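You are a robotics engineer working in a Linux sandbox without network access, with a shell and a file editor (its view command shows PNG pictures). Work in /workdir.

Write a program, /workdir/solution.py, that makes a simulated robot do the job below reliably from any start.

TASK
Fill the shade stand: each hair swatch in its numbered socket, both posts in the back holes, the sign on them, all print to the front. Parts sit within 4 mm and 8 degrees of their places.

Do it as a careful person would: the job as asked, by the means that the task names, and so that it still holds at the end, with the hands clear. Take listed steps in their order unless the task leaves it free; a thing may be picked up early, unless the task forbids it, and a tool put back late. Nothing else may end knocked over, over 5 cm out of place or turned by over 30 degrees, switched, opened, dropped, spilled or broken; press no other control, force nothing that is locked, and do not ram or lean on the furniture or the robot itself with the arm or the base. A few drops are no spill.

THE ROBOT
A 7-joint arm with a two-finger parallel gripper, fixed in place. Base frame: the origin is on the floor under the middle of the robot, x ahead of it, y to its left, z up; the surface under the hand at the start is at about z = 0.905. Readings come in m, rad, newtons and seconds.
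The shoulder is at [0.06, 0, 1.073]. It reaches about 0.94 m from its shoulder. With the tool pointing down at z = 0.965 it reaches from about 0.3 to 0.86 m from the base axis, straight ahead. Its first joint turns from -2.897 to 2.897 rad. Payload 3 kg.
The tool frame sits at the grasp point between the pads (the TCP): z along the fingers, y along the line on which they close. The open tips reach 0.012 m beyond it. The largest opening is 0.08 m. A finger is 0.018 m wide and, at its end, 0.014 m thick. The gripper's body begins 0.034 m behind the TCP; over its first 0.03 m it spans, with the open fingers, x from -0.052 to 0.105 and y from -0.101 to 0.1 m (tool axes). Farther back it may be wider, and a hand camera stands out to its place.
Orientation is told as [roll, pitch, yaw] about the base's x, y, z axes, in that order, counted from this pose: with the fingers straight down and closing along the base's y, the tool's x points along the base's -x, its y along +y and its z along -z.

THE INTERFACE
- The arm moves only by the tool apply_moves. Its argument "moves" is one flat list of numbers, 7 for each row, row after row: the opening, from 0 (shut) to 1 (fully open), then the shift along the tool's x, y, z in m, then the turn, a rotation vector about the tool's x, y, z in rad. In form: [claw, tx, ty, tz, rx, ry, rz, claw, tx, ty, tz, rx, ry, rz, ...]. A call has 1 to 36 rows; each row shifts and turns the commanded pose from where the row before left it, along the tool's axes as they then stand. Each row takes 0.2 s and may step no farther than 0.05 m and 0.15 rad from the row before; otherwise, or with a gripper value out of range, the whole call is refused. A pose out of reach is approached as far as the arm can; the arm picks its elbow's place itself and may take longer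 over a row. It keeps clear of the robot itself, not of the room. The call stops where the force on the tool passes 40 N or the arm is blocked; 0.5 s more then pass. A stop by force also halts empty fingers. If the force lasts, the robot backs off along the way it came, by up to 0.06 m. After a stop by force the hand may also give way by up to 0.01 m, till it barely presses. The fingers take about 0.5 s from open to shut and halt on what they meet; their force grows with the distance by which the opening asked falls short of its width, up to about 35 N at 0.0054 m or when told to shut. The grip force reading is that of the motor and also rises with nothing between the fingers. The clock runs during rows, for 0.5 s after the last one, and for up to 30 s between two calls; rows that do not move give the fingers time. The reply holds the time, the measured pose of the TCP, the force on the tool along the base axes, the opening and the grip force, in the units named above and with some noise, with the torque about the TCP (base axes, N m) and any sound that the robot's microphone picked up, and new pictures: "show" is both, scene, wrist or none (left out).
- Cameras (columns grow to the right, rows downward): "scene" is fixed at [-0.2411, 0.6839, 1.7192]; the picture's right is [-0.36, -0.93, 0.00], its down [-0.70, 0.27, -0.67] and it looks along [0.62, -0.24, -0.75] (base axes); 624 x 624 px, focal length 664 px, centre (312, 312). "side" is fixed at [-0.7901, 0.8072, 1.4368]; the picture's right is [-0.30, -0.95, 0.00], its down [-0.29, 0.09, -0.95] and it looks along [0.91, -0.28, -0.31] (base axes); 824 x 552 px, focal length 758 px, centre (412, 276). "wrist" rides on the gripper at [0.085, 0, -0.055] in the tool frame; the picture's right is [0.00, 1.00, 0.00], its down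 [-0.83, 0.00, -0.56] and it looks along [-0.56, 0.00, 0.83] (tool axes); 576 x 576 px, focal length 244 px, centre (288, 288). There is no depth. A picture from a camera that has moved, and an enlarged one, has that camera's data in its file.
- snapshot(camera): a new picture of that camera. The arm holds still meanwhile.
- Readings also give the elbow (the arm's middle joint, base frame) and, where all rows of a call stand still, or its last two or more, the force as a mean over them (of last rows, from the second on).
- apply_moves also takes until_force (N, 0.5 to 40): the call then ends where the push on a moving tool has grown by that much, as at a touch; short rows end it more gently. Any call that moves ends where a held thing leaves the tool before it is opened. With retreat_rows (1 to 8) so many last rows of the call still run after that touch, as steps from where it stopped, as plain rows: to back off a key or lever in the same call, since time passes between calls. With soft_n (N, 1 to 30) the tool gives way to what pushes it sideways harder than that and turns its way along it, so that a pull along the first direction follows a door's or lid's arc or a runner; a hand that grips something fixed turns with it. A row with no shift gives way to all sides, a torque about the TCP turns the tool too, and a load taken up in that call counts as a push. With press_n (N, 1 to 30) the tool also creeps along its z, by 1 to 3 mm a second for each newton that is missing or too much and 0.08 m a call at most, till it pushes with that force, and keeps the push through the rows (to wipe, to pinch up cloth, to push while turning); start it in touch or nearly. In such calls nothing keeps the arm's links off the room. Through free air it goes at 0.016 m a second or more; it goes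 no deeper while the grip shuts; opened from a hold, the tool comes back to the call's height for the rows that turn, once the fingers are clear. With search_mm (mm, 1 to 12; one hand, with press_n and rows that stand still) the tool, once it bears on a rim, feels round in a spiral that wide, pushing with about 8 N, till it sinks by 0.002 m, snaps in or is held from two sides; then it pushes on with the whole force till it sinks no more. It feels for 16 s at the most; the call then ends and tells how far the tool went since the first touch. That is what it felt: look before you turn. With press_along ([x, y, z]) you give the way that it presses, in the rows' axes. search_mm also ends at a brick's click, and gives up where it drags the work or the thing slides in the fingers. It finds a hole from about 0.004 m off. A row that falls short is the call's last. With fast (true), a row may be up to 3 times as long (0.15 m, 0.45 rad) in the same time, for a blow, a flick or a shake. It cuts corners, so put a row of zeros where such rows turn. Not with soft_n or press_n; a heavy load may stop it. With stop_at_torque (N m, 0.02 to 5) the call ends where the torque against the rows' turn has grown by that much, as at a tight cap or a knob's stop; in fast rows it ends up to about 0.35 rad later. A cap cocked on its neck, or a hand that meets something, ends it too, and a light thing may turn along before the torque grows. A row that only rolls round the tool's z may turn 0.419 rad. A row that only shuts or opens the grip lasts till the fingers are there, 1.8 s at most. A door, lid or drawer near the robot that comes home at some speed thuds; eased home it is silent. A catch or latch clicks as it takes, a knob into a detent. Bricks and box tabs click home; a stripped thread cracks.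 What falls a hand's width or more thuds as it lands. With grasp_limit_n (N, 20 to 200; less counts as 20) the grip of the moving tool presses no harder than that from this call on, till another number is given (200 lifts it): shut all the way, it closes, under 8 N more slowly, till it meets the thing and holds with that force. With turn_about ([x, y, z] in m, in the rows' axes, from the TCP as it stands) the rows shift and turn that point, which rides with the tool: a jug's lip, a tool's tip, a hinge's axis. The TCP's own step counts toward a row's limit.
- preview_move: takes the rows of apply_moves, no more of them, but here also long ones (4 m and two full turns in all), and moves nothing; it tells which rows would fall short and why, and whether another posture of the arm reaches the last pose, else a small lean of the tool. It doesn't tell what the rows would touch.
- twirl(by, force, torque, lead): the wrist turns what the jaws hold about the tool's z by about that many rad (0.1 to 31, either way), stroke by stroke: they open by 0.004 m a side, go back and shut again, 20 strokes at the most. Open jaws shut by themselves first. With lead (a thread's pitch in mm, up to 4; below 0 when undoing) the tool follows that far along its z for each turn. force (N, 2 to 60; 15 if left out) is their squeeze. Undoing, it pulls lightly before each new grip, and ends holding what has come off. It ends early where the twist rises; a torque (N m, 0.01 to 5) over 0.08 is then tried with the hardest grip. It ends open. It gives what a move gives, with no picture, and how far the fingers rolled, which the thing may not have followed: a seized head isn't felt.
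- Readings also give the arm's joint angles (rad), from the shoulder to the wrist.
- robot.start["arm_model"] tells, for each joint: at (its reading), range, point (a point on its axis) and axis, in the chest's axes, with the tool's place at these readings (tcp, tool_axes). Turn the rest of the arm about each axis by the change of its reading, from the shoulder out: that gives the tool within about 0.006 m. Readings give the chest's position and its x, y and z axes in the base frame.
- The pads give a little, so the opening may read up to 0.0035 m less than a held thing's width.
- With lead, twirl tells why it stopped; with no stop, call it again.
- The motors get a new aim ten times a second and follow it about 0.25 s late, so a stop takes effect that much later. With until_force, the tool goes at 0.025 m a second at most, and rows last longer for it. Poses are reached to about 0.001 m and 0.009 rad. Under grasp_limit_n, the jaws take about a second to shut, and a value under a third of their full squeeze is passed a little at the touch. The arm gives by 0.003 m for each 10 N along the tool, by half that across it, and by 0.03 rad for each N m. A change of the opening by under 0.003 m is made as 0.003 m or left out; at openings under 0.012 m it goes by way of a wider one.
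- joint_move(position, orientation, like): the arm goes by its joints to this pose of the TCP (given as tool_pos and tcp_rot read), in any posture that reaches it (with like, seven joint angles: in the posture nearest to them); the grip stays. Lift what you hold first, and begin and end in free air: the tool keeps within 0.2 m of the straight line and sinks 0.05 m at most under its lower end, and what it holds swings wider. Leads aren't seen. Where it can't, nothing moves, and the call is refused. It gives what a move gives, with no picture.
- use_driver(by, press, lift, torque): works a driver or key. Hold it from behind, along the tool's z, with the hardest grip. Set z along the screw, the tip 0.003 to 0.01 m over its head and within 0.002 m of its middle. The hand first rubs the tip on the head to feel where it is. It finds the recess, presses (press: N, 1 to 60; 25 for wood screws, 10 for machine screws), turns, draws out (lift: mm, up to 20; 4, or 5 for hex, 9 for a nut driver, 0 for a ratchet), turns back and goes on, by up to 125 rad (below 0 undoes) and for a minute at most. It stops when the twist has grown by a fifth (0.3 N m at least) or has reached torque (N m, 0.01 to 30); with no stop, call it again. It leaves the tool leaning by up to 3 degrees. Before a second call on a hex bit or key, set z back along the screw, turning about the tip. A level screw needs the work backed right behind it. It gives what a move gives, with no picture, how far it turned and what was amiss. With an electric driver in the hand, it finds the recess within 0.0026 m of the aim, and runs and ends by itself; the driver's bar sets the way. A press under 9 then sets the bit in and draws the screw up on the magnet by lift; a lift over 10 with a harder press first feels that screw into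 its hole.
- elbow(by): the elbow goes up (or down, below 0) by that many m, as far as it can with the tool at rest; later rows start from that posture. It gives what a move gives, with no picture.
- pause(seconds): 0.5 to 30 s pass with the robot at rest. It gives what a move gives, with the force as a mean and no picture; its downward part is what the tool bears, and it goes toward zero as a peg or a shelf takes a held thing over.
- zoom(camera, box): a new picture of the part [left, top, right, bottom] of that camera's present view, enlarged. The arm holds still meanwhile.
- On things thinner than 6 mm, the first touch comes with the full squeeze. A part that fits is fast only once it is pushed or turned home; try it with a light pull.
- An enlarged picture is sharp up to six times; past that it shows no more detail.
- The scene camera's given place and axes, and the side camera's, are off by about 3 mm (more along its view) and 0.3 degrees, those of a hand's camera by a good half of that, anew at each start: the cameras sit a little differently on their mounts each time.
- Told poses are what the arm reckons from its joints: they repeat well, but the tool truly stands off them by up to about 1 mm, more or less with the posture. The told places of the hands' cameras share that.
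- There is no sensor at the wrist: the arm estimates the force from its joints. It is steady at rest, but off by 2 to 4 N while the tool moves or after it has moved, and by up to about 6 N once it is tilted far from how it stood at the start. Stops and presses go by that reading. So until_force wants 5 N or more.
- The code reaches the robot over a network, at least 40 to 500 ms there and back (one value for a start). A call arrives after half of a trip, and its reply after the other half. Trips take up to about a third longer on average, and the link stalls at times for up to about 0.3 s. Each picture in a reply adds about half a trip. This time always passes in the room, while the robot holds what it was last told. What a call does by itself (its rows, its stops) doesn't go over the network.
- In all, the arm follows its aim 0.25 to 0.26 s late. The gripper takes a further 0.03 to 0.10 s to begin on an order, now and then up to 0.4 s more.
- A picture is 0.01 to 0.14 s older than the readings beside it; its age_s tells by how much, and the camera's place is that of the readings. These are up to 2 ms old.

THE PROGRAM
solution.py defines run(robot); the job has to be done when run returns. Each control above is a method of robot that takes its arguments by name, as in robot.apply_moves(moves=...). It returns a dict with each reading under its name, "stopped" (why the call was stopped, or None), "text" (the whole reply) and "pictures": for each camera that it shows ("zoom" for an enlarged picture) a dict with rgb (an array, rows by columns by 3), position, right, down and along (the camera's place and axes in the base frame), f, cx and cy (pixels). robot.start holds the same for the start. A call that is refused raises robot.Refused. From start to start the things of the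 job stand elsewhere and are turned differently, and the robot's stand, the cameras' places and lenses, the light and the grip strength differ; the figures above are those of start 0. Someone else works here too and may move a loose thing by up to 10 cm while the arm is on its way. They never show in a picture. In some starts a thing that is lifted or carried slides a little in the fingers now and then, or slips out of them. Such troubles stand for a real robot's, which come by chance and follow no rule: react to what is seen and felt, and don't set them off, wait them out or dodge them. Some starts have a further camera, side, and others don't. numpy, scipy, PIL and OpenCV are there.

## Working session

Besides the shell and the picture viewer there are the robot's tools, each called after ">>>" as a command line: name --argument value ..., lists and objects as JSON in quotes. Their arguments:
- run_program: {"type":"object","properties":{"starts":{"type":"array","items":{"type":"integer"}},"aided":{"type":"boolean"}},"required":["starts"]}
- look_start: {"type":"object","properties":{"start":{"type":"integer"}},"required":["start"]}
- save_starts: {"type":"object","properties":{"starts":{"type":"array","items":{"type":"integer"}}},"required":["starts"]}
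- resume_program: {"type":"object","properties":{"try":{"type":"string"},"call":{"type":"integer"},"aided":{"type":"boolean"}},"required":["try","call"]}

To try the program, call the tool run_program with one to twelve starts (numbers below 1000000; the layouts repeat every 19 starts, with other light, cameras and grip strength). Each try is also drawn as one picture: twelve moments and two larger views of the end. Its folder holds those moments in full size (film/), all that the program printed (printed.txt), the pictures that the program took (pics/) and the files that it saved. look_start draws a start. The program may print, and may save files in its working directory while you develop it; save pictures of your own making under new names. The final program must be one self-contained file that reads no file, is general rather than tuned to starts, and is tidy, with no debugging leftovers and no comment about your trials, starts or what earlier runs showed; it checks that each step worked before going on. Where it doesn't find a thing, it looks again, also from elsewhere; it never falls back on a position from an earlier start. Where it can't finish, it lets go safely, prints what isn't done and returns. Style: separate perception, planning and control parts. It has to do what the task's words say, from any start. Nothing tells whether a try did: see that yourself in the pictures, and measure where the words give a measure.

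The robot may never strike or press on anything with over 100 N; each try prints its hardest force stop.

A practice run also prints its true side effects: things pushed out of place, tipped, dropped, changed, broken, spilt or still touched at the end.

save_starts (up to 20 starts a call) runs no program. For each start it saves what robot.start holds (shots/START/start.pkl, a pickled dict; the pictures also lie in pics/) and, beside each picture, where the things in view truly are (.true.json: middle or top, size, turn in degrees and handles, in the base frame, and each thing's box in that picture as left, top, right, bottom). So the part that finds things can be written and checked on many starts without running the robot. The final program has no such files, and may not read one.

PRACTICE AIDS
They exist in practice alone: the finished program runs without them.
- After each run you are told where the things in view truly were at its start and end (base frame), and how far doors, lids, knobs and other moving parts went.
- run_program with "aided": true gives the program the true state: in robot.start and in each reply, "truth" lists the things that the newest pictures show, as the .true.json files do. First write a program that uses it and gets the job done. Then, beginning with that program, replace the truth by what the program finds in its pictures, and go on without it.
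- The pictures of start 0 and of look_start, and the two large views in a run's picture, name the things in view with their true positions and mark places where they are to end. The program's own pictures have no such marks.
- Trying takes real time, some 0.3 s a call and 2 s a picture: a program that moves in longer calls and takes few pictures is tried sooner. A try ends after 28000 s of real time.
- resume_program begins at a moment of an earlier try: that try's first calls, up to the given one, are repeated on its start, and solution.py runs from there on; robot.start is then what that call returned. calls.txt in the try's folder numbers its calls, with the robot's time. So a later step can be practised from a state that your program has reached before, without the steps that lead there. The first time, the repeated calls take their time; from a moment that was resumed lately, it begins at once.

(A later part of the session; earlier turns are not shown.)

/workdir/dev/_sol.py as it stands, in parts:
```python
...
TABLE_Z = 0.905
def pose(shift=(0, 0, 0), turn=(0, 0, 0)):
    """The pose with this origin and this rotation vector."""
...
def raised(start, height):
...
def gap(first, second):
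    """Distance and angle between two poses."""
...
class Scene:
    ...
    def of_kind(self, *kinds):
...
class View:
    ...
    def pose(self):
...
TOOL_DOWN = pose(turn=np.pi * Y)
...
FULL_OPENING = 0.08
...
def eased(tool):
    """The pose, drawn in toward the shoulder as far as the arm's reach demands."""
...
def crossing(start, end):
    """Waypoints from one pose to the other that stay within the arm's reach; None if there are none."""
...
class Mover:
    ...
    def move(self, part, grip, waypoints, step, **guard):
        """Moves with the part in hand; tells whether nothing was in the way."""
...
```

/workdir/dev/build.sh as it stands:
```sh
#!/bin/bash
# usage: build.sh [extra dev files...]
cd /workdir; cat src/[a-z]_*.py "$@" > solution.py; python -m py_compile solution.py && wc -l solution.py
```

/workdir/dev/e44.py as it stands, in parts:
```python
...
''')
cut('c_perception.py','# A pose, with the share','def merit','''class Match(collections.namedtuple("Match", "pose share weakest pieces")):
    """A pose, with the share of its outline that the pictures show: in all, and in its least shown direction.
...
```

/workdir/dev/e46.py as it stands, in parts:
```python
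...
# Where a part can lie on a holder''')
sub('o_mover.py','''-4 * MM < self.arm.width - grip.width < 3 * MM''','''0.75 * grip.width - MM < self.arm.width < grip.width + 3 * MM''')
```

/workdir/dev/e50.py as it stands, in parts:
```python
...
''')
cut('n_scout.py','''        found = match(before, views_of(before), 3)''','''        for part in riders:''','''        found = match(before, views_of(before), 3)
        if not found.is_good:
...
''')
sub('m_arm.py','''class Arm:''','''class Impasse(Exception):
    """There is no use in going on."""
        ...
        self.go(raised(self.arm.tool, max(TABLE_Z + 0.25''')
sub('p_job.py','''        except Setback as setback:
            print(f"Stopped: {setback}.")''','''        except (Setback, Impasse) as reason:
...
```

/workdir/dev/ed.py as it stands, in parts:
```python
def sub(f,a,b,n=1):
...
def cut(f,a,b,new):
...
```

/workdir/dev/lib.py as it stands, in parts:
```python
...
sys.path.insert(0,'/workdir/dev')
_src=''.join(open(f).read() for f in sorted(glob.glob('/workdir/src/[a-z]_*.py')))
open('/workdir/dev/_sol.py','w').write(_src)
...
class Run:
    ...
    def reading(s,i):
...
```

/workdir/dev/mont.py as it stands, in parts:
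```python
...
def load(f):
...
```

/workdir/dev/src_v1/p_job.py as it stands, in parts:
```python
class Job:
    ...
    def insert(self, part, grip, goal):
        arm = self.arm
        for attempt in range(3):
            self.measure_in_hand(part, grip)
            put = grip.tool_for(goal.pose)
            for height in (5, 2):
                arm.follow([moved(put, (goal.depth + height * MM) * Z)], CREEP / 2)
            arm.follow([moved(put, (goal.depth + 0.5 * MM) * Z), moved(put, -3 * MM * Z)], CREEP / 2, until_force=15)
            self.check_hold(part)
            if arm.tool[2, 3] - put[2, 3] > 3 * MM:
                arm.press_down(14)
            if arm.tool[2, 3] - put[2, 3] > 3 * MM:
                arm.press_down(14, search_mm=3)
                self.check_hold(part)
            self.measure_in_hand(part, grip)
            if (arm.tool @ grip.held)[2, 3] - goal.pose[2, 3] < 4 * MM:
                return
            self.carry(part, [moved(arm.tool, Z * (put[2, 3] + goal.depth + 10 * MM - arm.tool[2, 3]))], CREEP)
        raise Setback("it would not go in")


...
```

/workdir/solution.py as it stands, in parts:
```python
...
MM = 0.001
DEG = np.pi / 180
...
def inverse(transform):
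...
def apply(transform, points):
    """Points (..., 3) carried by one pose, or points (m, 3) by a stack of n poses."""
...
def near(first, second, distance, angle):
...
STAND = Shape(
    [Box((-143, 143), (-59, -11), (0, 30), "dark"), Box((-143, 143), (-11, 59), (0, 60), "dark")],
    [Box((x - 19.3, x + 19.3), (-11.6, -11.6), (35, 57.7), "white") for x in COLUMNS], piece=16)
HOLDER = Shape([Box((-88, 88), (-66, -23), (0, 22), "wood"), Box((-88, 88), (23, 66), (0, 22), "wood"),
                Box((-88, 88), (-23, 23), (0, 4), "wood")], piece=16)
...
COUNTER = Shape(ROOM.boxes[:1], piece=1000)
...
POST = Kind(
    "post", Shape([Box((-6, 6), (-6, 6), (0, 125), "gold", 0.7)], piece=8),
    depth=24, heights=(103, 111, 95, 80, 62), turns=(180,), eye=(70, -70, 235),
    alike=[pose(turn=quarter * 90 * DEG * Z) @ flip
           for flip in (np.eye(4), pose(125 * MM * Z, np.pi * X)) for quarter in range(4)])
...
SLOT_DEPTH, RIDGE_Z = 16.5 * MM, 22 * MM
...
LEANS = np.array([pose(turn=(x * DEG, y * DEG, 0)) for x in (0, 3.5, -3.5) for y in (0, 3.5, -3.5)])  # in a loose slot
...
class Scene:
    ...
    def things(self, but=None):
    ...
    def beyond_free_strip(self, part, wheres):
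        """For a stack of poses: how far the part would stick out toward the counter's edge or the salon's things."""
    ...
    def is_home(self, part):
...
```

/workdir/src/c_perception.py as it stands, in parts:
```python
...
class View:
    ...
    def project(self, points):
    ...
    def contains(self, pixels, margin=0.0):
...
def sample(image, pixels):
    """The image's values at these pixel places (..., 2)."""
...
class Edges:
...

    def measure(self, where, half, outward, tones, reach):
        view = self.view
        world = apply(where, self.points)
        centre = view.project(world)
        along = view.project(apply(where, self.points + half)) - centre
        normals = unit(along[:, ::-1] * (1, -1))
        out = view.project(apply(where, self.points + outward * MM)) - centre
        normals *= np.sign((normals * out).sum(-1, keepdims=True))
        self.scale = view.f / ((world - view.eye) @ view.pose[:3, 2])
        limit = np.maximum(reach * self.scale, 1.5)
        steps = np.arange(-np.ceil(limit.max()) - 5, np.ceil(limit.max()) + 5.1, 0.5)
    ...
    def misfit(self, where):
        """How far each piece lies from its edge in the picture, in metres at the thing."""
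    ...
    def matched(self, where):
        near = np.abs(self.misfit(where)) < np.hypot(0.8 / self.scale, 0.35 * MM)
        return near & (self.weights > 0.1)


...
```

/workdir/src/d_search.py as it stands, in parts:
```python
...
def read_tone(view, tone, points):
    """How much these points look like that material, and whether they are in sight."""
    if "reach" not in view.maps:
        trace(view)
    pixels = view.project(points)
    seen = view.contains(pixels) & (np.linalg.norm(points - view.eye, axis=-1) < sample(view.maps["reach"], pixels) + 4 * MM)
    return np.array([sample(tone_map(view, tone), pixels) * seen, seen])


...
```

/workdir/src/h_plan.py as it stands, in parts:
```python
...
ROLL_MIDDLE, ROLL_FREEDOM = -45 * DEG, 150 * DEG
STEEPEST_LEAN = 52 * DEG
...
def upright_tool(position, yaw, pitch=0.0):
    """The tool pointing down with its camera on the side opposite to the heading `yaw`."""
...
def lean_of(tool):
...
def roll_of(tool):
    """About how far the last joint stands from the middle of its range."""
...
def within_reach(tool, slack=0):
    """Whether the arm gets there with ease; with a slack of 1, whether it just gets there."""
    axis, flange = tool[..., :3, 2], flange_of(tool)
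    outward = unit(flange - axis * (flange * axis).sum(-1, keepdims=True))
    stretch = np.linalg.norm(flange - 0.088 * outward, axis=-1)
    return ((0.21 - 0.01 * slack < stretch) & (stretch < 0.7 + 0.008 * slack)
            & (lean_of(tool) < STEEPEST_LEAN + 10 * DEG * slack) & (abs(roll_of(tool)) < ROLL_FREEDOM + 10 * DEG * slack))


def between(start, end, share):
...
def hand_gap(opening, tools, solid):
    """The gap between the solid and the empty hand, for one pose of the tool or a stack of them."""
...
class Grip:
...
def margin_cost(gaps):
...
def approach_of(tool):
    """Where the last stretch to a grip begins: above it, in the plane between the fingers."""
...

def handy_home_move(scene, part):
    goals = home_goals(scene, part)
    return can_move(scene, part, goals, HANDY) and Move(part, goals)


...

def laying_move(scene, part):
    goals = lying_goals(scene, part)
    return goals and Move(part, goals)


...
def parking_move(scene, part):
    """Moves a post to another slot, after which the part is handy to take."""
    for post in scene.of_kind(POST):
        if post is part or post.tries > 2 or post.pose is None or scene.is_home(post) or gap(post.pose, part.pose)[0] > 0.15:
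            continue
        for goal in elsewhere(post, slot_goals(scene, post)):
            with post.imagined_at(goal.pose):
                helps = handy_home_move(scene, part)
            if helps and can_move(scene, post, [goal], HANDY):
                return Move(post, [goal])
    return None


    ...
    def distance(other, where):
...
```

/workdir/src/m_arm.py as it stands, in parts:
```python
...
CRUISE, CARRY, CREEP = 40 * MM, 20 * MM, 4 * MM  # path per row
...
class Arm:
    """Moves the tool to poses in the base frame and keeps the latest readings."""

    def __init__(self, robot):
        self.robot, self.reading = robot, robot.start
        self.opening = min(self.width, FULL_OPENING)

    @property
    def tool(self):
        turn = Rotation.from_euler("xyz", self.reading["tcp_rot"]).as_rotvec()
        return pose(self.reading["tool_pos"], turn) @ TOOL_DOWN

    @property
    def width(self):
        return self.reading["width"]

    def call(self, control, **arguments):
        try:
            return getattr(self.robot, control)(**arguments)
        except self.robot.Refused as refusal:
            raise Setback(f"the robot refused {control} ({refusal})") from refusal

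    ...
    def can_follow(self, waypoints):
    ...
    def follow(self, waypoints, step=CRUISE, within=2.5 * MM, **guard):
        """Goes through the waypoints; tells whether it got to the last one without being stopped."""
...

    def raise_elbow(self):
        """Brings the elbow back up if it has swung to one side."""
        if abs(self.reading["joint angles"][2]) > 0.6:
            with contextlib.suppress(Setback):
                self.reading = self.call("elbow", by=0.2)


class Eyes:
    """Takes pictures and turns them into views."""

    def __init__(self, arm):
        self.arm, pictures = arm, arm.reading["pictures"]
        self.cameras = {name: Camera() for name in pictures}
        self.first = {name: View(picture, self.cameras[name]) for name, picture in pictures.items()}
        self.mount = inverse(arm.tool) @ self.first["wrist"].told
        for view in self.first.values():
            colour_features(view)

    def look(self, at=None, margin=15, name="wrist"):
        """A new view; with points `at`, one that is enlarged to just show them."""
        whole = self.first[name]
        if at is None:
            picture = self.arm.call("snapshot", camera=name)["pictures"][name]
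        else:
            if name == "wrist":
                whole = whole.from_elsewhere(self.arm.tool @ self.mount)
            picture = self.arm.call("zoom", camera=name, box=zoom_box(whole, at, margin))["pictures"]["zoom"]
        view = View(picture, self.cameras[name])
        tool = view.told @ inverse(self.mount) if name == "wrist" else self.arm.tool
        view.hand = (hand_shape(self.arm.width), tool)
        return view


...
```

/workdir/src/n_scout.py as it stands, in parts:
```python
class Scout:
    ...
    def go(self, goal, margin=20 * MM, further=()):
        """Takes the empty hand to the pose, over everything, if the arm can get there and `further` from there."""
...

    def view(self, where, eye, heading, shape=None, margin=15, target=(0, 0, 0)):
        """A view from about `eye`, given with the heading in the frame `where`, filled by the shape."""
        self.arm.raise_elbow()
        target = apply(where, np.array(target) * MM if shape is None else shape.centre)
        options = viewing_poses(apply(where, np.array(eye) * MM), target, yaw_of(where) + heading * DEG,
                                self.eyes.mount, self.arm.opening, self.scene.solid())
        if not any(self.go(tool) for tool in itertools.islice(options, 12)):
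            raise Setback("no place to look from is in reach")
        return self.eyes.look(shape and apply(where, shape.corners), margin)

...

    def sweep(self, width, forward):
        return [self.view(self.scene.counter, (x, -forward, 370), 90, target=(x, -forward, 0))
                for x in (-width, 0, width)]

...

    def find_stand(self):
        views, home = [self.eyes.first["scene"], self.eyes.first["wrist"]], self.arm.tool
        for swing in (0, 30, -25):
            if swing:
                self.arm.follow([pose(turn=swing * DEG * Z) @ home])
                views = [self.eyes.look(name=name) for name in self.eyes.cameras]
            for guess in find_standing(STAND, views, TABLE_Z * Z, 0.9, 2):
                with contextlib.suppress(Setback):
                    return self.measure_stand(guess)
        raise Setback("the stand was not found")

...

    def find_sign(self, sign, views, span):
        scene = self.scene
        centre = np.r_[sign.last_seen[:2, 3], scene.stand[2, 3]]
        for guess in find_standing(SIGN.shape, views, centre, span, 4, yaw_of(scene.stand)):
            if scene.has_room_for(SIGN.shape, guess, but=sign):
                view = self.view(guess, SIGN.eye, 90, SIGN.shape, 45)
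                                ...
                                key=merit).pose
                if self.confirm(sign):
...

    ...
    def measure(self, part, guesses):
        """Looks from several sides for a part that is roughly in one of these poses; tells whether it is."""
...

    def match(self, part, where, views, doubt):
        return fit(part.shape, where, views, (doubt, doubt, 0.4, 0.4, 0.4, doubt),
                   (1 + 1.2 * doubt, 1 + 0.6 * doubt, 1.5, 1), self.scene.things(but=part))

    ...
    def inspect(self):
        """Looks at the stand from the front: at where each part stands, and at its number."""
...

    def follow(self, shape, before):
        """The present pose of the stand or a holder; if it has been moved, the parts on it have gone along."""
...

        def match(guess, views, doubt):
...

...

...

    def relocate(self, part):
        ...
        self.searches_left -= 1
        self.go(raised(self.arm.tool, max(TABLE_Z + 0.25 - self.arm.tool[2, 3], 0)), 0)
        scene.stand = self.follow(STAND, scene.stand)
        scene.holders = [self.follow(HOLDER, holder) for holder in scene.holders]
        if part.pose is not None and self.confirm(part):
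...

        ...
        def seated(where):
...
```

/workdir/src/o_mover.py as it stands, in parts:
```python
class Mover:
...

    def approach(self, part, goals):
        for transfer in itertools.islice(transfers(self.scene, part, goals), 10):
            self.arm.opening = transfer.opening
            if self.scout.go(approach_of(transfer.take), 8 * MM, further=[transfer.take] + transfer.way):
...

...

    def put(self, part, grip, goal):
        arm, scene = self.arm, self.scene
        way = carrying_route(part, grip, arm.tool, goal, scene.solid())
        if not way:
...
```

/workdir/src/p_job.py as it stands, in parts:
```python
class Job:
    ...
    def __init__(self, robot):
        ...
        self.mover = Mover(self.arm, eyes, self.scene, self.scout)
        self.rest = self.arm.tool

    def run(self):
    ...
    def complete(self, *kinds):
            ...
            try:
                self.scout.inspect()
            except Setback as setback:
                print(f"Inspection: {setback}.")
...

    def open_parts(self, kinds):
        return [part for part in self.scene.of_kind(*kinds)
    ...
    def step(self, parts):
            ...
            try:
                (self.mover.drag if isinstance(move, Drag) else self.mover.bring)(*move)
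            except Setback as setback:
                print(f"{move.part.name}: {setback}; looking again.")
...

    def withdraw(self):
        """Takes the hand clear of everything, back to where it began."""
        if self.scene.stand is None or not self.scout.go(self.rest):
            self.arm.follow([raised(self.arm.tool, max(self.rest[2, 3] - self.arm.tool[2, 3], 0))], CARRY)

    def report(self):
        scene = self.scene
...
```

```bash
cd /workdir/dev; grep -n -i "elbow" ../runs/020_start6/calls.txt | sed -n 1,30p | cut -c1-150; cat > e51.py <<'EOF'
from ed import *
cut('m_arm.py','''    def raise_elbow(self):''','''class Eyes''','''    def raise_elbow(self):
        """Brings the elbow back up if it has swung a little to one side."""
        if 0.6 < self.twist < 1.2:
            with contextlib.suppress(Setback):
                self.reading = self.call("elbow", by=0.2)

    def take_first_posture(self):
        """From high in free air, goes by the joints to the pose and the posture of the start."""
        start = self.robot.start
        self.reading = self.call("joint_move", position=list(start["tool_pos"]), orientation=list(start["tcp_rot"]),
                                 like=list(start["joint angles"]))


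''')
sub('m_arm.py','''        self.opening = min(self.width, FULL_OPENING)
''','''        self.opening, self.rest = min(self.width, FULL_OPENING), self.tool
''')
sub('m_arm.py','''    def call(self, control''','''    @property
    def twist(self):
        """How far the upper arm is turned about itself."""
        return abs(self.reading["joint angles"][2])

    def call(self, control''')
sub('n_scout.py','''    def view(self, where, eye''','''    def rise(self, height):
        """Takes the empty hand up to at least that height."""
        return self.go(eased(raised(self.arm.tool, max(height - self.arm.tool[2, 3], 0))), 0)

    def unwind(self):
        """Keeps the arm out of postures in which its first joint runs to its end."""
        arm = self.arm
        arm.raise_elbow()
        if arm.twist > 1.0 and (self.go(arm.rest) or self.rise(arm.rest[2, 3])):
            with contextlib.suppress(Setback):
                arm.take_first_posture()

    def view(self, where, eye''')
sub('n_scout.py','''        self.arm.raise_elbow()
        target''','''        self.unwind()
        target''')
sub('n_scout.py','''        self.go(raised(self.arm.tool, max(TABLE_Z + 0.25 - self.arm.tool[2, 3], 0)), 0)
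''','''        self.rise(TABLE_Z + 0.25)
''')
sub('n_scout.py','''        views, home = [self.eyes.first["scene"], self.eyes.first["wrist"]], self.arm.tool
''','''        views = [self.eyes.first["scene"], self.eyes.first["wrist"]]
''')
sub('n_scout.py','''@ home])''','''@ self.arm.rest])''')
sub('p_job.py','''        self.rest = self.arm.tool
''','')
cut('p_job.py','''        if self.scene.stand is None or not''','''    def report''','''        arm = self.arm
        if self.scene.stand is None or not self.scout.go(arm.rest):
            arm.follow([raised(arm.tool, max(arm.rest[2, 3] - arm.tool[2, 3], 0))], CARRY)

''')
cut('p_job.py','''            try:
                self.scout.inspect()''','''    def open_parts''','''            inspected = self.attempt("Inspection", self.scout.inspect)
            for part in self.scene.of_kind(*kinds):
                if part.pose is None and part.tries < self.TRIES:
                    part.tries += self.TRIES // 2
                    self.search(part)
            if inspected and not self.open_parts(kinds):
                return

''')
cut('p_job.py','''            try:
                (self.mover.drag''','''    def withdraw''','''            if not self.attempt(move.part.name, self.mover.drag if isinstance(move, Drag) else self.mover.bring, *move):
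                self.search(move.part)
        return bool(move)

    def search(self, part):
        self.attempt(f"Search for {part.name}", self.scout.relocate, part)

    @staticmethod
    def attempt(name, action, *arguments):
        """Does the action; tells whether it worked, and prints why if not."""
        try:
            action(*arguments)
        except Setback as setback:
            print(f"{name}: {setback}.")
            return False
        return True

''')
EOF
python e51.py; cat > t_jm.py <<'EOF'

def run(robot):
    import pickle
    log=pickle.load(open('/workdir/runs/020_start6/log.pkl','rb')) if 0 else None
    arm=Arm(robot); now=robot.start
    print(now['joint angles'])
    class R:
        start=START; Refused=robot.Refused
        def __getattr__(s,n): return getattr(robot,n)
    arm.robot=R(); rest=pose(START['tool_pos'],Rotation.from_euler('xyz',START['tcp_rot']).as_rotvec())@TOOL_DOWN
    up=raised(arm.tool,rest[2,3]-arm.tool[2,3]); way=crossing(up,rest)
    print('to rest',arm.can_follow(way),'up',arm.can_follow([up]))
    print(arm.follow([up]),arm.reading['joint angles'])
    arm.take_first_posture(); print(arm.reading['text']); print(gap(arm.tool,rest))
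    print(arm.follow([raised(rest,-0.05)]),arm.reading['text'])
EOF
python - <<'EOF'
import pickle
s=pickle.load(open('/workdir/runs/020_start6/log.pkl','rb'))[0][2]
d={k:s[k] for k in ('tool_pos','tcp_rot','joint angles')}; print(d, [type(v) for v in d.values()])
open('/workdir/dev/t_jm.py','a').write('\nSTART='+repr({k:[float(x) for x in v] for k,v in d.items()})+'\n')
EOF
./build.sh dev/t_jm.py
```

```text
44:44 56.4 s elbow
48:48 64.0 s elbow
68:68 88.9 s elbow
117:117 169.0 s elbow
147:147 224.5 s elbow
172:172 258.5 s elbow
176:176 261.9 s elbow
353:353 565.5 s elbow
357:357 569.0 s elbow
382:382 606.0 s elbow
486:486 777.0 s elbow
510:510 816.1 s elbow
525:525 839.7 s elbow
535:535 858.9 s elbow
561:561 913.0 s elbow
586:586 920.4 s elbow
590:590 927.9 s elbow
594:594 933.0 s elbow
613:613 956.6 s elbow
621:621 966.6 s elbow
628:628 972.6 s elbow
729:729 1149.1 s elbow
733:733 1152.5 s elbow
741:741 1161.3 s elbow
{'tool_pos': [0.422, 0.1251, 1.2071], 'tcp_rot': [0.0, 0.002, 0.0], 'joint angles': [0.258, -0.555, 0.058, 2.264, 0.031, 1.436, 0.302]} [<class 'list'>, <class 'list'>, <class 'list'>]
2009 solution.py
```

>>> resume_program --try "020_start6" --call 561 --aided true

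```text
start 6: the program ran to its end; ended at 922 s after 5 calls; force stops 0; side effects: none; picture: runs/021_start6/film.png
truly, at the start (base frame, m): black hair swatch middle [0.602, 0.052, 0.952], turned -16.0 degrees; brown hair swatch middle [0.138, 0.451, 0.952], turned -37.0 degrees; red hair swatch middle [0.584, 0.15, 0.952], turned -16.0 degrees; orange hair swatch middle [0.158, 0.549, 0.952], turned -37.0 degrees; gold hair swatch middle [0.068, 0.505, 0.952], turned -37.0 degrees; cream hair swatch middle [0.559, 0.064, 0.952], turned -16.0 degrees; grey hair swatch middle [0.193, 0.523, 0.952], turned -37.0 degrees; pink hair swatch middle [0.644, 0.04, 0.952], turned -16.0 degrees; purple hair swatch middle [0.173, 0.425, 0.952], turned -37.0 degrees; blue hair swatch middle [0.517, 0.076, 0.952], turned -16.0 degrees; teal hair swatch middle [0.626, 0.138, 0.952], turned -16.0 degrees; green hair swatch middle [0.103, 0.478, 0.952], turned -37.0 degrees; gold sign post middle [0.123, 0.576, 0.972], turned -37.0 degrees; gold sign post middle [0.668, 0.126, 0.972], turned -16.0 degrees; black shade sign middle [0.345, 0.224, 0.93], turned -34.0 degrees; wooden swatch holder middle [0.593, 0.101, 0.916], turned -16.0 degrees
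truly, at the end (base frame, m): black hair swatch middle [0.303, 0.396, 0.96], turned -45.0 degrees; brown hair swatch middle [0.336, 0.363, 0.96], turned -44.0 degrees; red hair swatch middle [0.369, 0.331, 0.96], turned -44.0 degrees; orange hair swatch middle [0.4, 0.298, 0.96], turned -45.0 degrees; gold hair swatch middle [0.433, 0.265, 0.96], turned -45.0 degrees; cream hair swatch middle [0.466, 0.233, 0.96], turned -45.0 degrees; grey hair swatch middle [0.336, 0.429, 0.99], turned -45.0 degrees; pink hair swatch middle [0.369, 0.396, 0.99], turned -45.0 degrees; purple hair swatch middle [0.401, 0.364, 0.99], turned -45.0 degrees; blue hair swatch middle [0.434, 0.331, 0.99], turned -45.0 degrees; teal hair swatch middle [0.466, 0.298, 0.99], turned -45.0 degrees; green hair swatch middle [0.499, 0.266, 0.99], turned -45.0 degrees; gold sign post middle [0.228, 0.496, 0.972], turned 143.0 degrees; gold sign post middle [0.541, 0.162, 0.972], turned -106.0 degrees; black shade sign middle [0.345, 0.224, 0.93], turned -34.0 degrees; wooden swatch holder middle [0.594, 0.101, 0.916], turned -16.0 degrees
[2.845, 0.291, -1.997, 2.243, 0.321, 1.045, -1.695]
to rest True up True
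True [2.609, 0.609, -2.035, 1.904, 0.548, 1.548, -1.887]
time: 920.4
tool_pos: [0.4221, 0.1249, 1.207]
tcp_rot: [0.0, 0.003, 0.002]
contact_force: [-1.7, 2.0, -1.1]
torque: [-0.32, -0.15, -0.1]
width: 0.0278
gripper_force: 0.0
joint angles: [0.255, -0.553, 0.058, 2.262, 0.033, 1.438, 0.298]
elbow: [-0.034, -0.0198, 1.385]
chest position: [-0.0001, 0.0002, 1.0731]
chest axes: [[1.0, 0.0, 0.0], [0.0, 1.0, 0.0], [0.0, 0.0, 1.0]]
(np.float64(0.0002449489742783909), np.float64(0.002236067902964183))
True time: 921.5
tool_pos: [0.4213, 0.1256, 1.1575]
tcp_rot: [0.002, 0.005, 0.002]
contact_force: [-0.9, -0.1, 0.1]
torque: [0.09, -0.09, 0.04]
width: 0.0278
gripper_force: 0.0
joint angles: [0.255, -0.557, 0.065, 2.389, 0.038, 1.312, 0.297]
elbow: [-0.0351, -0.019, 1.3849]
joints allow a turn about the tool's z of: [2.793, -5.061]
chest position: [-0.0002, 0.0001, 1.0731]
chest axes: [[1.0, 0.0, 0.0002], [0.0, 1.0, 0.0001], [-0.0002, -0.0001, 1.0]]
```

```bash
cd /workdir/dev; ./build.sh
```

```text
1992 solution.py
```

```bash
cd /workdir; python -m pyflakes solution.py 2>&1 | head; for f in src/*.py; do awk -v f=$f 'length>120{print f":"NR": "$0}' $f; done; python - <<'EOF'
import ast,re,collections
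s=open('/workdir/solution.py').read(); t=ast.parse(s)
names=collections.Counter()
for n in ast.walk(t):
    if isinstance(n,ast.Name) and isinstance(n.ctx,ast.Load): names[n.id]+=1
    if isinstance(n,ast.Attribute) and isinstance(n.ctx,ast.Load): names[n.attr]+=1
for n in ast.walk(t):
    if isinstance(n,(ast.FunctionDef,ast.ClassDef)) and not names[n.name] and not n.name.startswith('__'): print('unused def',n.name)
    if isinstance(n,ast.Name) and isinstance(n.ctx,ast.Store) and not names[n.id] and n.id!='_': print('unused var',n.id,n.lineno)
    if isinstance(n,ast.Attribute) and isinstance(n.ctx,ast.Store) and not names[n.attr]: print('unused attr',n.attr,n.lineno)
    if isinstance(n,ast.FunctionDef):
        used={m.id for m in ast.walk(n) if isinstance(m,ast.Name) and isinstance(m.ctx,ast.Load)}
        for a in n.args.args:
            if a.arg not in used and a.arg!='self': print('unused arg',n.name,a.arg)
        for m in ast.walk(n):
            if isinstance(m,ast.Name) and isinstance(m.ctx,ast.Store) and m.id not in used and m.id!='_': print('unused local',n.name,m.id)
EOF
cat dev/k33.py; nproc
```

```text
python3.13: No module named pyflakes
src/d_search.py:64:     seen = view.contains(pixels) & (np.linalg.norm(points - view.eye, axis=-1) < sample(view.maps["reach"], pixels) + 4 * MM)
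src/d_search.py:80:     axes = [(red + green + blue) / 0.45 - 13] + [np.arcsinh(hue / 0.15) / 0.14 + 22 for hue in (red - green, green - blue)]
src/d_search.py:190:     supports = [(COUNTER, scene.counter)] + [thing for thing in scene.things(but=part) if gap(thing[1], pose(centre))[0] < span + 0.2]
src/h_plan.py:44:             & (lean_of(tool) < STEEPEST_LEAN + 10 * DEG * slack) & (abs(roll_of(tool)) < ROLL_FREEDOM + 10 * DEG * slack))
src/h_plan.py:169:             liking = rank + 6 * sideways + 3 * (turn == 0) if upright else abs(height - kind.shape.centre[2]) / (15 * MM)
src/h_plan.py:191:         cost = margin_cost(np.minimum(*(hand_gap(opening, end, solid) for end in (tools[left], approach_of(tools[left])))))
src/h_plan.py:225:         puts = np.array([goal.pose for goal in goals])[:, None] @ inverse(np.array([grips[index].held for index in chosen]))
src/h_plan.py:233:             options += [(total[i], index[i], openings[fits[i]], rank) for i in np.argsort(total)[:12] if total[i] < dearest]
src/h_plan.py:280:     roomy = np.where(lying[:, 2, 3] > TABLE_Z + RIDGE_Z, gaps > 0, (gaps > 25 * MM) & (scene.beyond_free_strip(part, lying) < 0))
src/h_plan.py:311:     touches = np.array([upright_tool(apply(pose(spot, along * Z), (0, aside * MM, 30 * MM)), along + turn * DEG, pitch * DEG)
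src/h_plan.py:381:         if post is part or post.tries > 2 or post.pose is None or scene.is_home(post) or gap(post.pose, part.pose)[0] > 0.15:
src/h_plan.py:427:         beside = [other for other in fallen if other.shape.distance(apply(inverse(other.pose) @ scene.stand, part.seat)) < 0.1]
src/n_scout.py:167:                 sign.pose = max((self.match(sign, guess @ pose(shift * MM * X), [view], 6) for shift in range(-30, 31, 10)),
src/n_scout.py:284:             seat = min(seats, key=lambda seat: np.hypot(*(seat - where)[:2, 3]) + gap(seat, where)[1] * MM, default=None)
src/n_scout.py:301:                 around = [guess for guess in found if near(*(end @ pose(part.shape.centre) for end in (guess, found[0])), 0.03, 4)]
src/n_scout.py:302:                 yield around + seated(max((found[0] @ same for same in part.kind.alike), key=lambda turned: turned[2, 2]))
from k32 import *
for d in sorted(glob.glob('/workdir/runs/0[01][09]_*')):
    R=Run(d)
    if R.stand is None or d[-11:] in('/009_start0','/009_start2','/009_start3','/009_start4','/009_start5'): continue
    sc=scene_of(R.truth(0),R.stand); out=[]; t0=time.time()
    for kinds in ((SWATCH,),(POST,),(SIGN,)):
      while (mv:=next_move(sc,[p for p in sc.of_kind(*kinds) if not sc.is_home(p)])) and len(out)<25:
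        p,goals=mv; tr=next(transfers(sc,p,goals))
        cl=hand_gap(tr.opening,tr.take,sc.solid(p))/MM; cp=hand_gap(tr.grip.width+6*MM,tr.grip.tool_for(tr.goal.pose),sc.solid(p))/MM
        p.pose=tr.goal.pose
        out.append(p.name[:4]+('' if sc.is_home(p) else '*')+(f"({lean_of(tr.take)/DEG:.0f}°,{cl:.0f}/{cp:.0f})" if lean_of(tr.take)>12*DEG or min(cl,cp)<7 else ''))
    print(d[-8:],round(time.time()-t0,1),' '.join(out),all(sc.is_home(p) for p in sc.parts))
2
```

```bash
cd /workdir/dev; cp -r ../src src_v4; cat > e52.py <<'EOF'
from ed import *
D='d_search.py'; H='h_plan.py'; N='n_scout.py'
sub(D,'''    pixels = view.project(points)
    seen = view.contains(pixels) & (np.linalg.norm(points - view.eye, axis=-1) < sample(view.maps["reach"], pixels) + 4 * MM)
''','''    pixels, distances = view.project(points), np.linalg.norm(points - view.eye, axis=-1)
    seen = view.contains(pixels) & (distances < sample(view.maps["reach"], pixels) + 4 * MM)
''')
sub(D,'''    axes = [(red + green + blue) / 0.45 - 13] + [np.arcsinh(hue / 0.15) / 0.14 + 22 for hue in (red - green, green - blue)]
''','''    hues = [np.arcsinh(hue / 0.15) / 0.14 + 22 for hue in (red - green, green - blue)]
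    axes = [(red + green + blue) / 0.45 - 13] + hues
''')
sub(D,'''    supports = [(COUNTER, scene.counter)] + [thing for thing in scene.things(but=part) if gap(thing[1], pose(centre))[0] < span + 0.2]
''','''    supports = [(COUNTER, scene.counter)]
    supports += [(other, where) for other, where in scene.things(but=part) if gap(where, pose(centre))[0] < span + 0.2]
''')
sub(H,'''    return ((0.21 - 0.01 * slack < stretch) & (stretch < 0.7 + 0.008 * slack)
            & (lean_of(tool) < STEEPEST_LEAN + 10 * DEG * slack) & (abs(roll_of(tool)) < ROLL_FREEDOM + 10 * DEG * slack))
''','''    return ((0.21 - 0.01 * slack < stretch) & (stretch < 0.7 + 0.008 * slack)
            & (lean_of(tool) < STEEPEST_LEAN + 10 * DEG * slack)
            & (abs(roll_of(tool)) < ROLL_FREEDOM + 10 * DEG * slack))
''')
sub(H,'''            liking = rank + 6 * sideways + 3 * (turn == 0) if upright else abs(height - kind.shape.centre[2]) / (15 * MM)
            costs.append(liking + abs(aside) / 2 + 3 * max(5 - bite, 0))
''','''            off_balance = abs(height - kind.shape.centre[2]) / (15 * MM)
            dislike = rank + 6 * sideways + 3 * (turn == 0) if upright else off_balance
            costs.append(dislike + abs(aside) / 2 + 3 * max(5 - bite, 0))
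''')
sub(H,'''        cost = margin_cost(np.minimum(*(hand_gap(opening, end, solid) for end in (tools[left], approach_of(tools[left])))))
''','''        gaps = [hand_gap(opening, end, solid) for end in (tools[left], approach_of(tools[left]))]
        cost = margin_cost(np.minimum(*gaps))
''')
sub(H,'''        puts = np.array([goal.pose for goal in goals])[:, None] @ inverse(np.array([grips[index].held for index in chosen]))
''','''        helds = np.array([grips[index].held for index in chosen])
        puts = np.array([goal.pose for goal in goals])[:, None] @ inverse(helds)
''')
sub(H,'''            options += [(total[i], index[i], openings[fits[i]], rank) for i in np.argsort(total)[:12] if total[i] < dearest]
''','''            options += [(total[i], index[i], openings[fits[i]], rank)
                        for i in np.argsort(total)[:12] if total[i] < dearest]
''')
sub(H,'''    roomy = np.where(lying[:, 2, 3] > TABLE_Z + RIDGE_Z, gaps > 0, (gaps > 25 * MM) & (scene.beyond_free_strip(part, lying) < 0))
''','''    on_holder = lying[:, 2, 3] > TABLE_Z + RIDGE_Z
    roomy = np.where(on_holder, gaps > 0, (gaps > 25 * MM) & (scene.beyond_free_strip(part, lying) < 0))
''')
sub(H,'''    touches = np.array([upright_tool(apply(pose(spot, along * Z), (0, aside * MM, 30 * MM)), along + turn * DEG, pitch * DEG)
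                        for aside in (0, 5, -5) for turn in range(0, 360, 30) for pitch in (0, 15, -15, 30, -30)])
''','''    overs = apply(pose(spot, along * Z), np.array([(0, aside, 30) for aside in (0, 5, -5)]) * MM)
    touches = np.array([upright_tool(over, along + turn * DEG, pitch * DEG)
                        for over in overs for turn in range(0, 360, 30) for pitch in (0, 15, -15, 30, -30)])
''')
sub(H,'''    for post in scene.of_kind(POST):
        if post is part or post.tries > 2 or post.pose is None or scene.is_home(post) or gap(post.pose, part.pose)[0] > 0.15:
''','''    for post in scene.of_kind(POST):
        movable = post is not part and post.tries <= 2 and post.pose is not None and not scene.is_home(post)
        if not movable or gap(post.pose, part.pose)[0] > 0.15:
''')
sub(H,'''        beside = [other for other in fallen if other.shape.distance(apply(inverse(other.pose) @ scene.stand, part.seat)) < 0.1]
''','''        seat = apply(scene.stand, part.seat)
        beside = [other for other in fallen if other.shape.distance(apply(inverse(other.pose), seat)) < 0.1]
''')
sub(N,'''                sign.pose = max((self.match(sign, guess @ pose(shift * MM * X), [view], 6) for shift in range(-30, 31, 10)),
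                                key=merit).pose
''','''                starts = [guess @ pose(shift * MM * X) for shift in range(-30, 31, 10)]
                sign.pose = max((self.match(sign, start, [view], 6) for start in starts), key=merit).pose
''')
sub(N,'''            seat = min(seats, key=lambda seat: np.hypot(*(seat - where)[:2, 3]) + gap(seat, where)[1] * MM, default=None)
            close = seat is not None and np.hypot(*(seat - where)[:2, 3]) < 12 * MM and where[2, 2] > 0.9
            return list(seat @ LEANS) if close else []
''','''            below = [seat for seat in seats if np.hypot(*(seat - where)[:2, 3]) < 12 * MM and where[2, 2] > 0.9]
            return list(min(below, key=lambda seat: gap(seat, where)[1]) @ LEANS) if below else []
''')
sub(N,'''                around = [guess for guess in found if near(*(end @ pose(part.shape.centre) for end in (guess, found[0])), 0.03, 4)]
                yield around + seated(max((found[0] @ same for same in part.kind.alike), key=lambda turned: turned[2, 2]))
''','''                middles = apply(np.array(found), part.shape.centre[None])[:, 0]
                around = itertools.compress(found, np.linalg.norm(middles - middles[0], axis=1) < 30 * MM)
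                upright = max((found[0] @ same for same in part.kind.alike), key=lambda turned: turned[2, 2])
                yield list(around) + seated(upright)
''')
sub(N,'def follow(self, shape, before)','def track(self, shape, before)')
sub(N,'self.follow(STAND','self.track(STAND'); sub(N,'self.follow(HOLDER','self.track(HOLDER')
sub('c_perception.py','''        near = np.abs(self.misfit(where)) < np.hypot(0.8 / self.scale, 0.35 * MM)
        return near & (self.weights > 0.1)''','''        """Which pieces have found a clear edge right where they should."""
        close = np.abs(self.misfit(where)) < np.hypot(0.8 / self.scale, 0.35 * MM)
        return close & (self.weights > 0.1)''')
sub('c_perception.py','''    def measure(self, where, half, outward, tones, reach):
''','''    def measure(self, where, half, outward, tones, reach):
        """Looks across each piece for the strongest nearby edge, and weighs it by its contrast."""
''')
sub(N,'''    def sweep(self, width, forward):
''','''    def sweep(self, width, forward):
        """Three wide views along the counter."""
''')
sub(N,'''    def find_stand(self):
''','''    def find_stand(self):
        """Looks for the stand in the first pictures, and then with the arm swung aside."""
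''')
sub(N,'''    def find_sign(self, sign, views, span):
''','''    def find_sign(self, sign, views, span):
        """Finds the sign, standing within `span` of where it was last seen; tells whether it is there."""
''')
sub(N,'''    def match(self, part, where, views, doubt):
''','''    def match(self, part, where, views, doubt):
        """Fits a standing part whose place and heading are known to `doubt` mm and degrees."""
''')
sub('o_mover.py','''    def approach(self, part, goals):
''','''    def approach(self, part, goals):
        """Takes the open hand over the part; returns the first transfer that the arm can follow."""
''')
sub('o_mover.py','''    def put(self, part, grip, goal):
''','''    def put(self, part, grip, goal):
        """Lifts the held part, carries it over the goal, sets it down and lets go."""
''')
sub('h_plan.py','''def handy_home_move(scene, part):
''','''def handy_home_move(scene, part):
    """Brings a part home with a nearly upright hand and room to spare."""
''')
sub('h_plan.py','''def laying_move(scene, part):
''','''def laying_move(scene, part):
    """Lays a fallen part down where it can be gripped anew and stood up."""
''')
import glob
for f in sorted(glob.glob('/workdir/src/[a-z]_*.py')):
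    s=open(f).read().strip('\n')+'\n'
    open(f,'w').write(s+('' if f.endswith('p_job.py') else '\n\n'))
EOF
python e52.py; ./build.sh; awk 'length>120' ../solution.py; python - <<'EOF'
import re
s=open('/workdir/solution.py').read()
print('3+ blank',len(re.findall(r'\n{4,}',s)),'; tight defs',re.findall(r'[^\n]\n\n?(?:def|class) \w+',s))
print([l for l in s.split('\n') if '#' in l and not l.startswith('# ==')])
EOF
(time python k33.py) 2>&1 | cut -c1-260
```

```text
2016 solution.py
3+ blank 0 ; tight defs ['e\ndef hand_in_millimetres', 'e\ndef grips_of']
['# Geometry', '# Every thing has x to its right, y to its back and z up, with its print facing -y.', "# In the frame where the stand is first found: the counter, and the room that is left to the salon's things behind it.", '# Where the feet of the parts go, in the frames of the stand and of a holder.', 'LEANS = np.array([pose(turn=(x * DEG, y * DEG, 0)) for x in (0, 3.5, -3.5) for y in (0, 3.5, -3.5)])  # in a loose slot', '# Where a part can lie on a holder, across both ridges or along one: y of its middle (mm), and its heading.', '# Perception', '        share = min(1, 12 / max(self.expected, 1))  # the pieces of one view have errors in common', '# Planning', '# A pose to set a part down in, and how deep it sinks into its mate on the way there.', "# How a part is moved: the grip, the opening for taking it, the tool's way from there, and the goal.", "# How a lying part is drawn aside: the tool's pose as it touches the part's top, and the shift.", 'HANDY = 5.5  # the highest cost of a transfer with a nearly upright hand and room to spare', 'PLAYS = np.array([24, 16, 10, 6, 34, 44, 56]) * MM  # how much wider than a part the fingers open', '        bite = 10.5 * abs(np.sin(pitch)) + 9 * abs(np.cos(pitch)) - abs(aside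)  # of the pads, past its middle', '            edge = pose(-np.sign(tip) * width / 2 * Y)  # the closing fingers tip the part over this edge', '    for sag in (25 * MM, 5 * MM):  # room for the part to slide down in the fingers', "    def waits(part):  # at home it would be in the hand's way to the socket before it, or to another part", '# Control', 'CRUISE, CARRY, CREEP = 40 * MM, 20 * MM, 4 * MM  # path per row']
9_start1 17.4 blac brow red oran crea grey purp blue gree post* gold teal post* pink post post sign(22°,10/30) True
_start14 12.9 blac brow red oran(20°,10/11) crea grey purp blue gree post*(25°,30/13) gold teal post* pink post post sign(22°,10/30) True
9_start7 15.2 blac brow red oran crea grey purp blue gree post* gold teal post* pink post post sign(16°,10/30) True
9_start8 12.0 blac brow red oran crea grey purp blue gree post* gold teal post* pink post post sign True
0_start0 11.8 blac brow red oran crea grey purp blue gree post* gold teal post* pink post post sign(22°,12/30) True
_start10 12.1 blac brow red oran(20°,10/11) crea grey purp blue gree post* gold teal post* pink post post sign(22°,11/30) True
_start11 15.6 blac brow red oran crea grey purp blue gree post* gold teal post* pink post post sign(16°,8/30) True
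_start12 13.6 blac brow red oran crea grey purp blue gree post*(20°,30/30) gold teal post* pink post post sign(22°,12/30) True
_start13 14.5 blac brow red oran crea grey purp blue gree post* gold teal post* pink post post sign True
0_start2 15.5 blac brow red oran crea grey purp blue gree post* gold teal post* pink post post sign(17°,7/30) True
0_start3 14.2 blac brow red oran crea grey purp blue gree post*(25°,30/28) gold teal post* pink post post sign(16°,11/29) True
0_start4 15.5 blac brow red oran crea grey purp blue gree post* gold teal post* pink post post sign(22°,8/30) True
0_start5 14.5 blac brow red oran crea grey purp blue gree post* gold teal post* pink post post sign(22°,12/30) True
0_start9 14.0 blac brow red oran crea grey purp blue gree post* gold teal post* pink post post sign(16°,11/30) True
Traceback (most recent call last):
  File "/workdir/dev/k33.py", line 3, in <module>
    R=Run(d)
  File "/workdir/dev/lib.py", line 50, in __init__
    s.d=d; s.log=pickle.load(open(d+'/log.pkl','rb')); s.cams={c:Camera() for c in s.log[0][2]['pictures']}
                             ~~~~^^^^^^^^^^^^^^^^^^^
FileNotFoundError: [Errno 2] No such file or directory: '/workdir/runs/019_start19/log.pkl'

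real	3m23.608s
user	3m13.934s
sys	0m9.477s
```

```bash
cd /workdir/dev; ./build.sh; cp ../solution.py solution_A.py
```

```text
2016 solution.py
```

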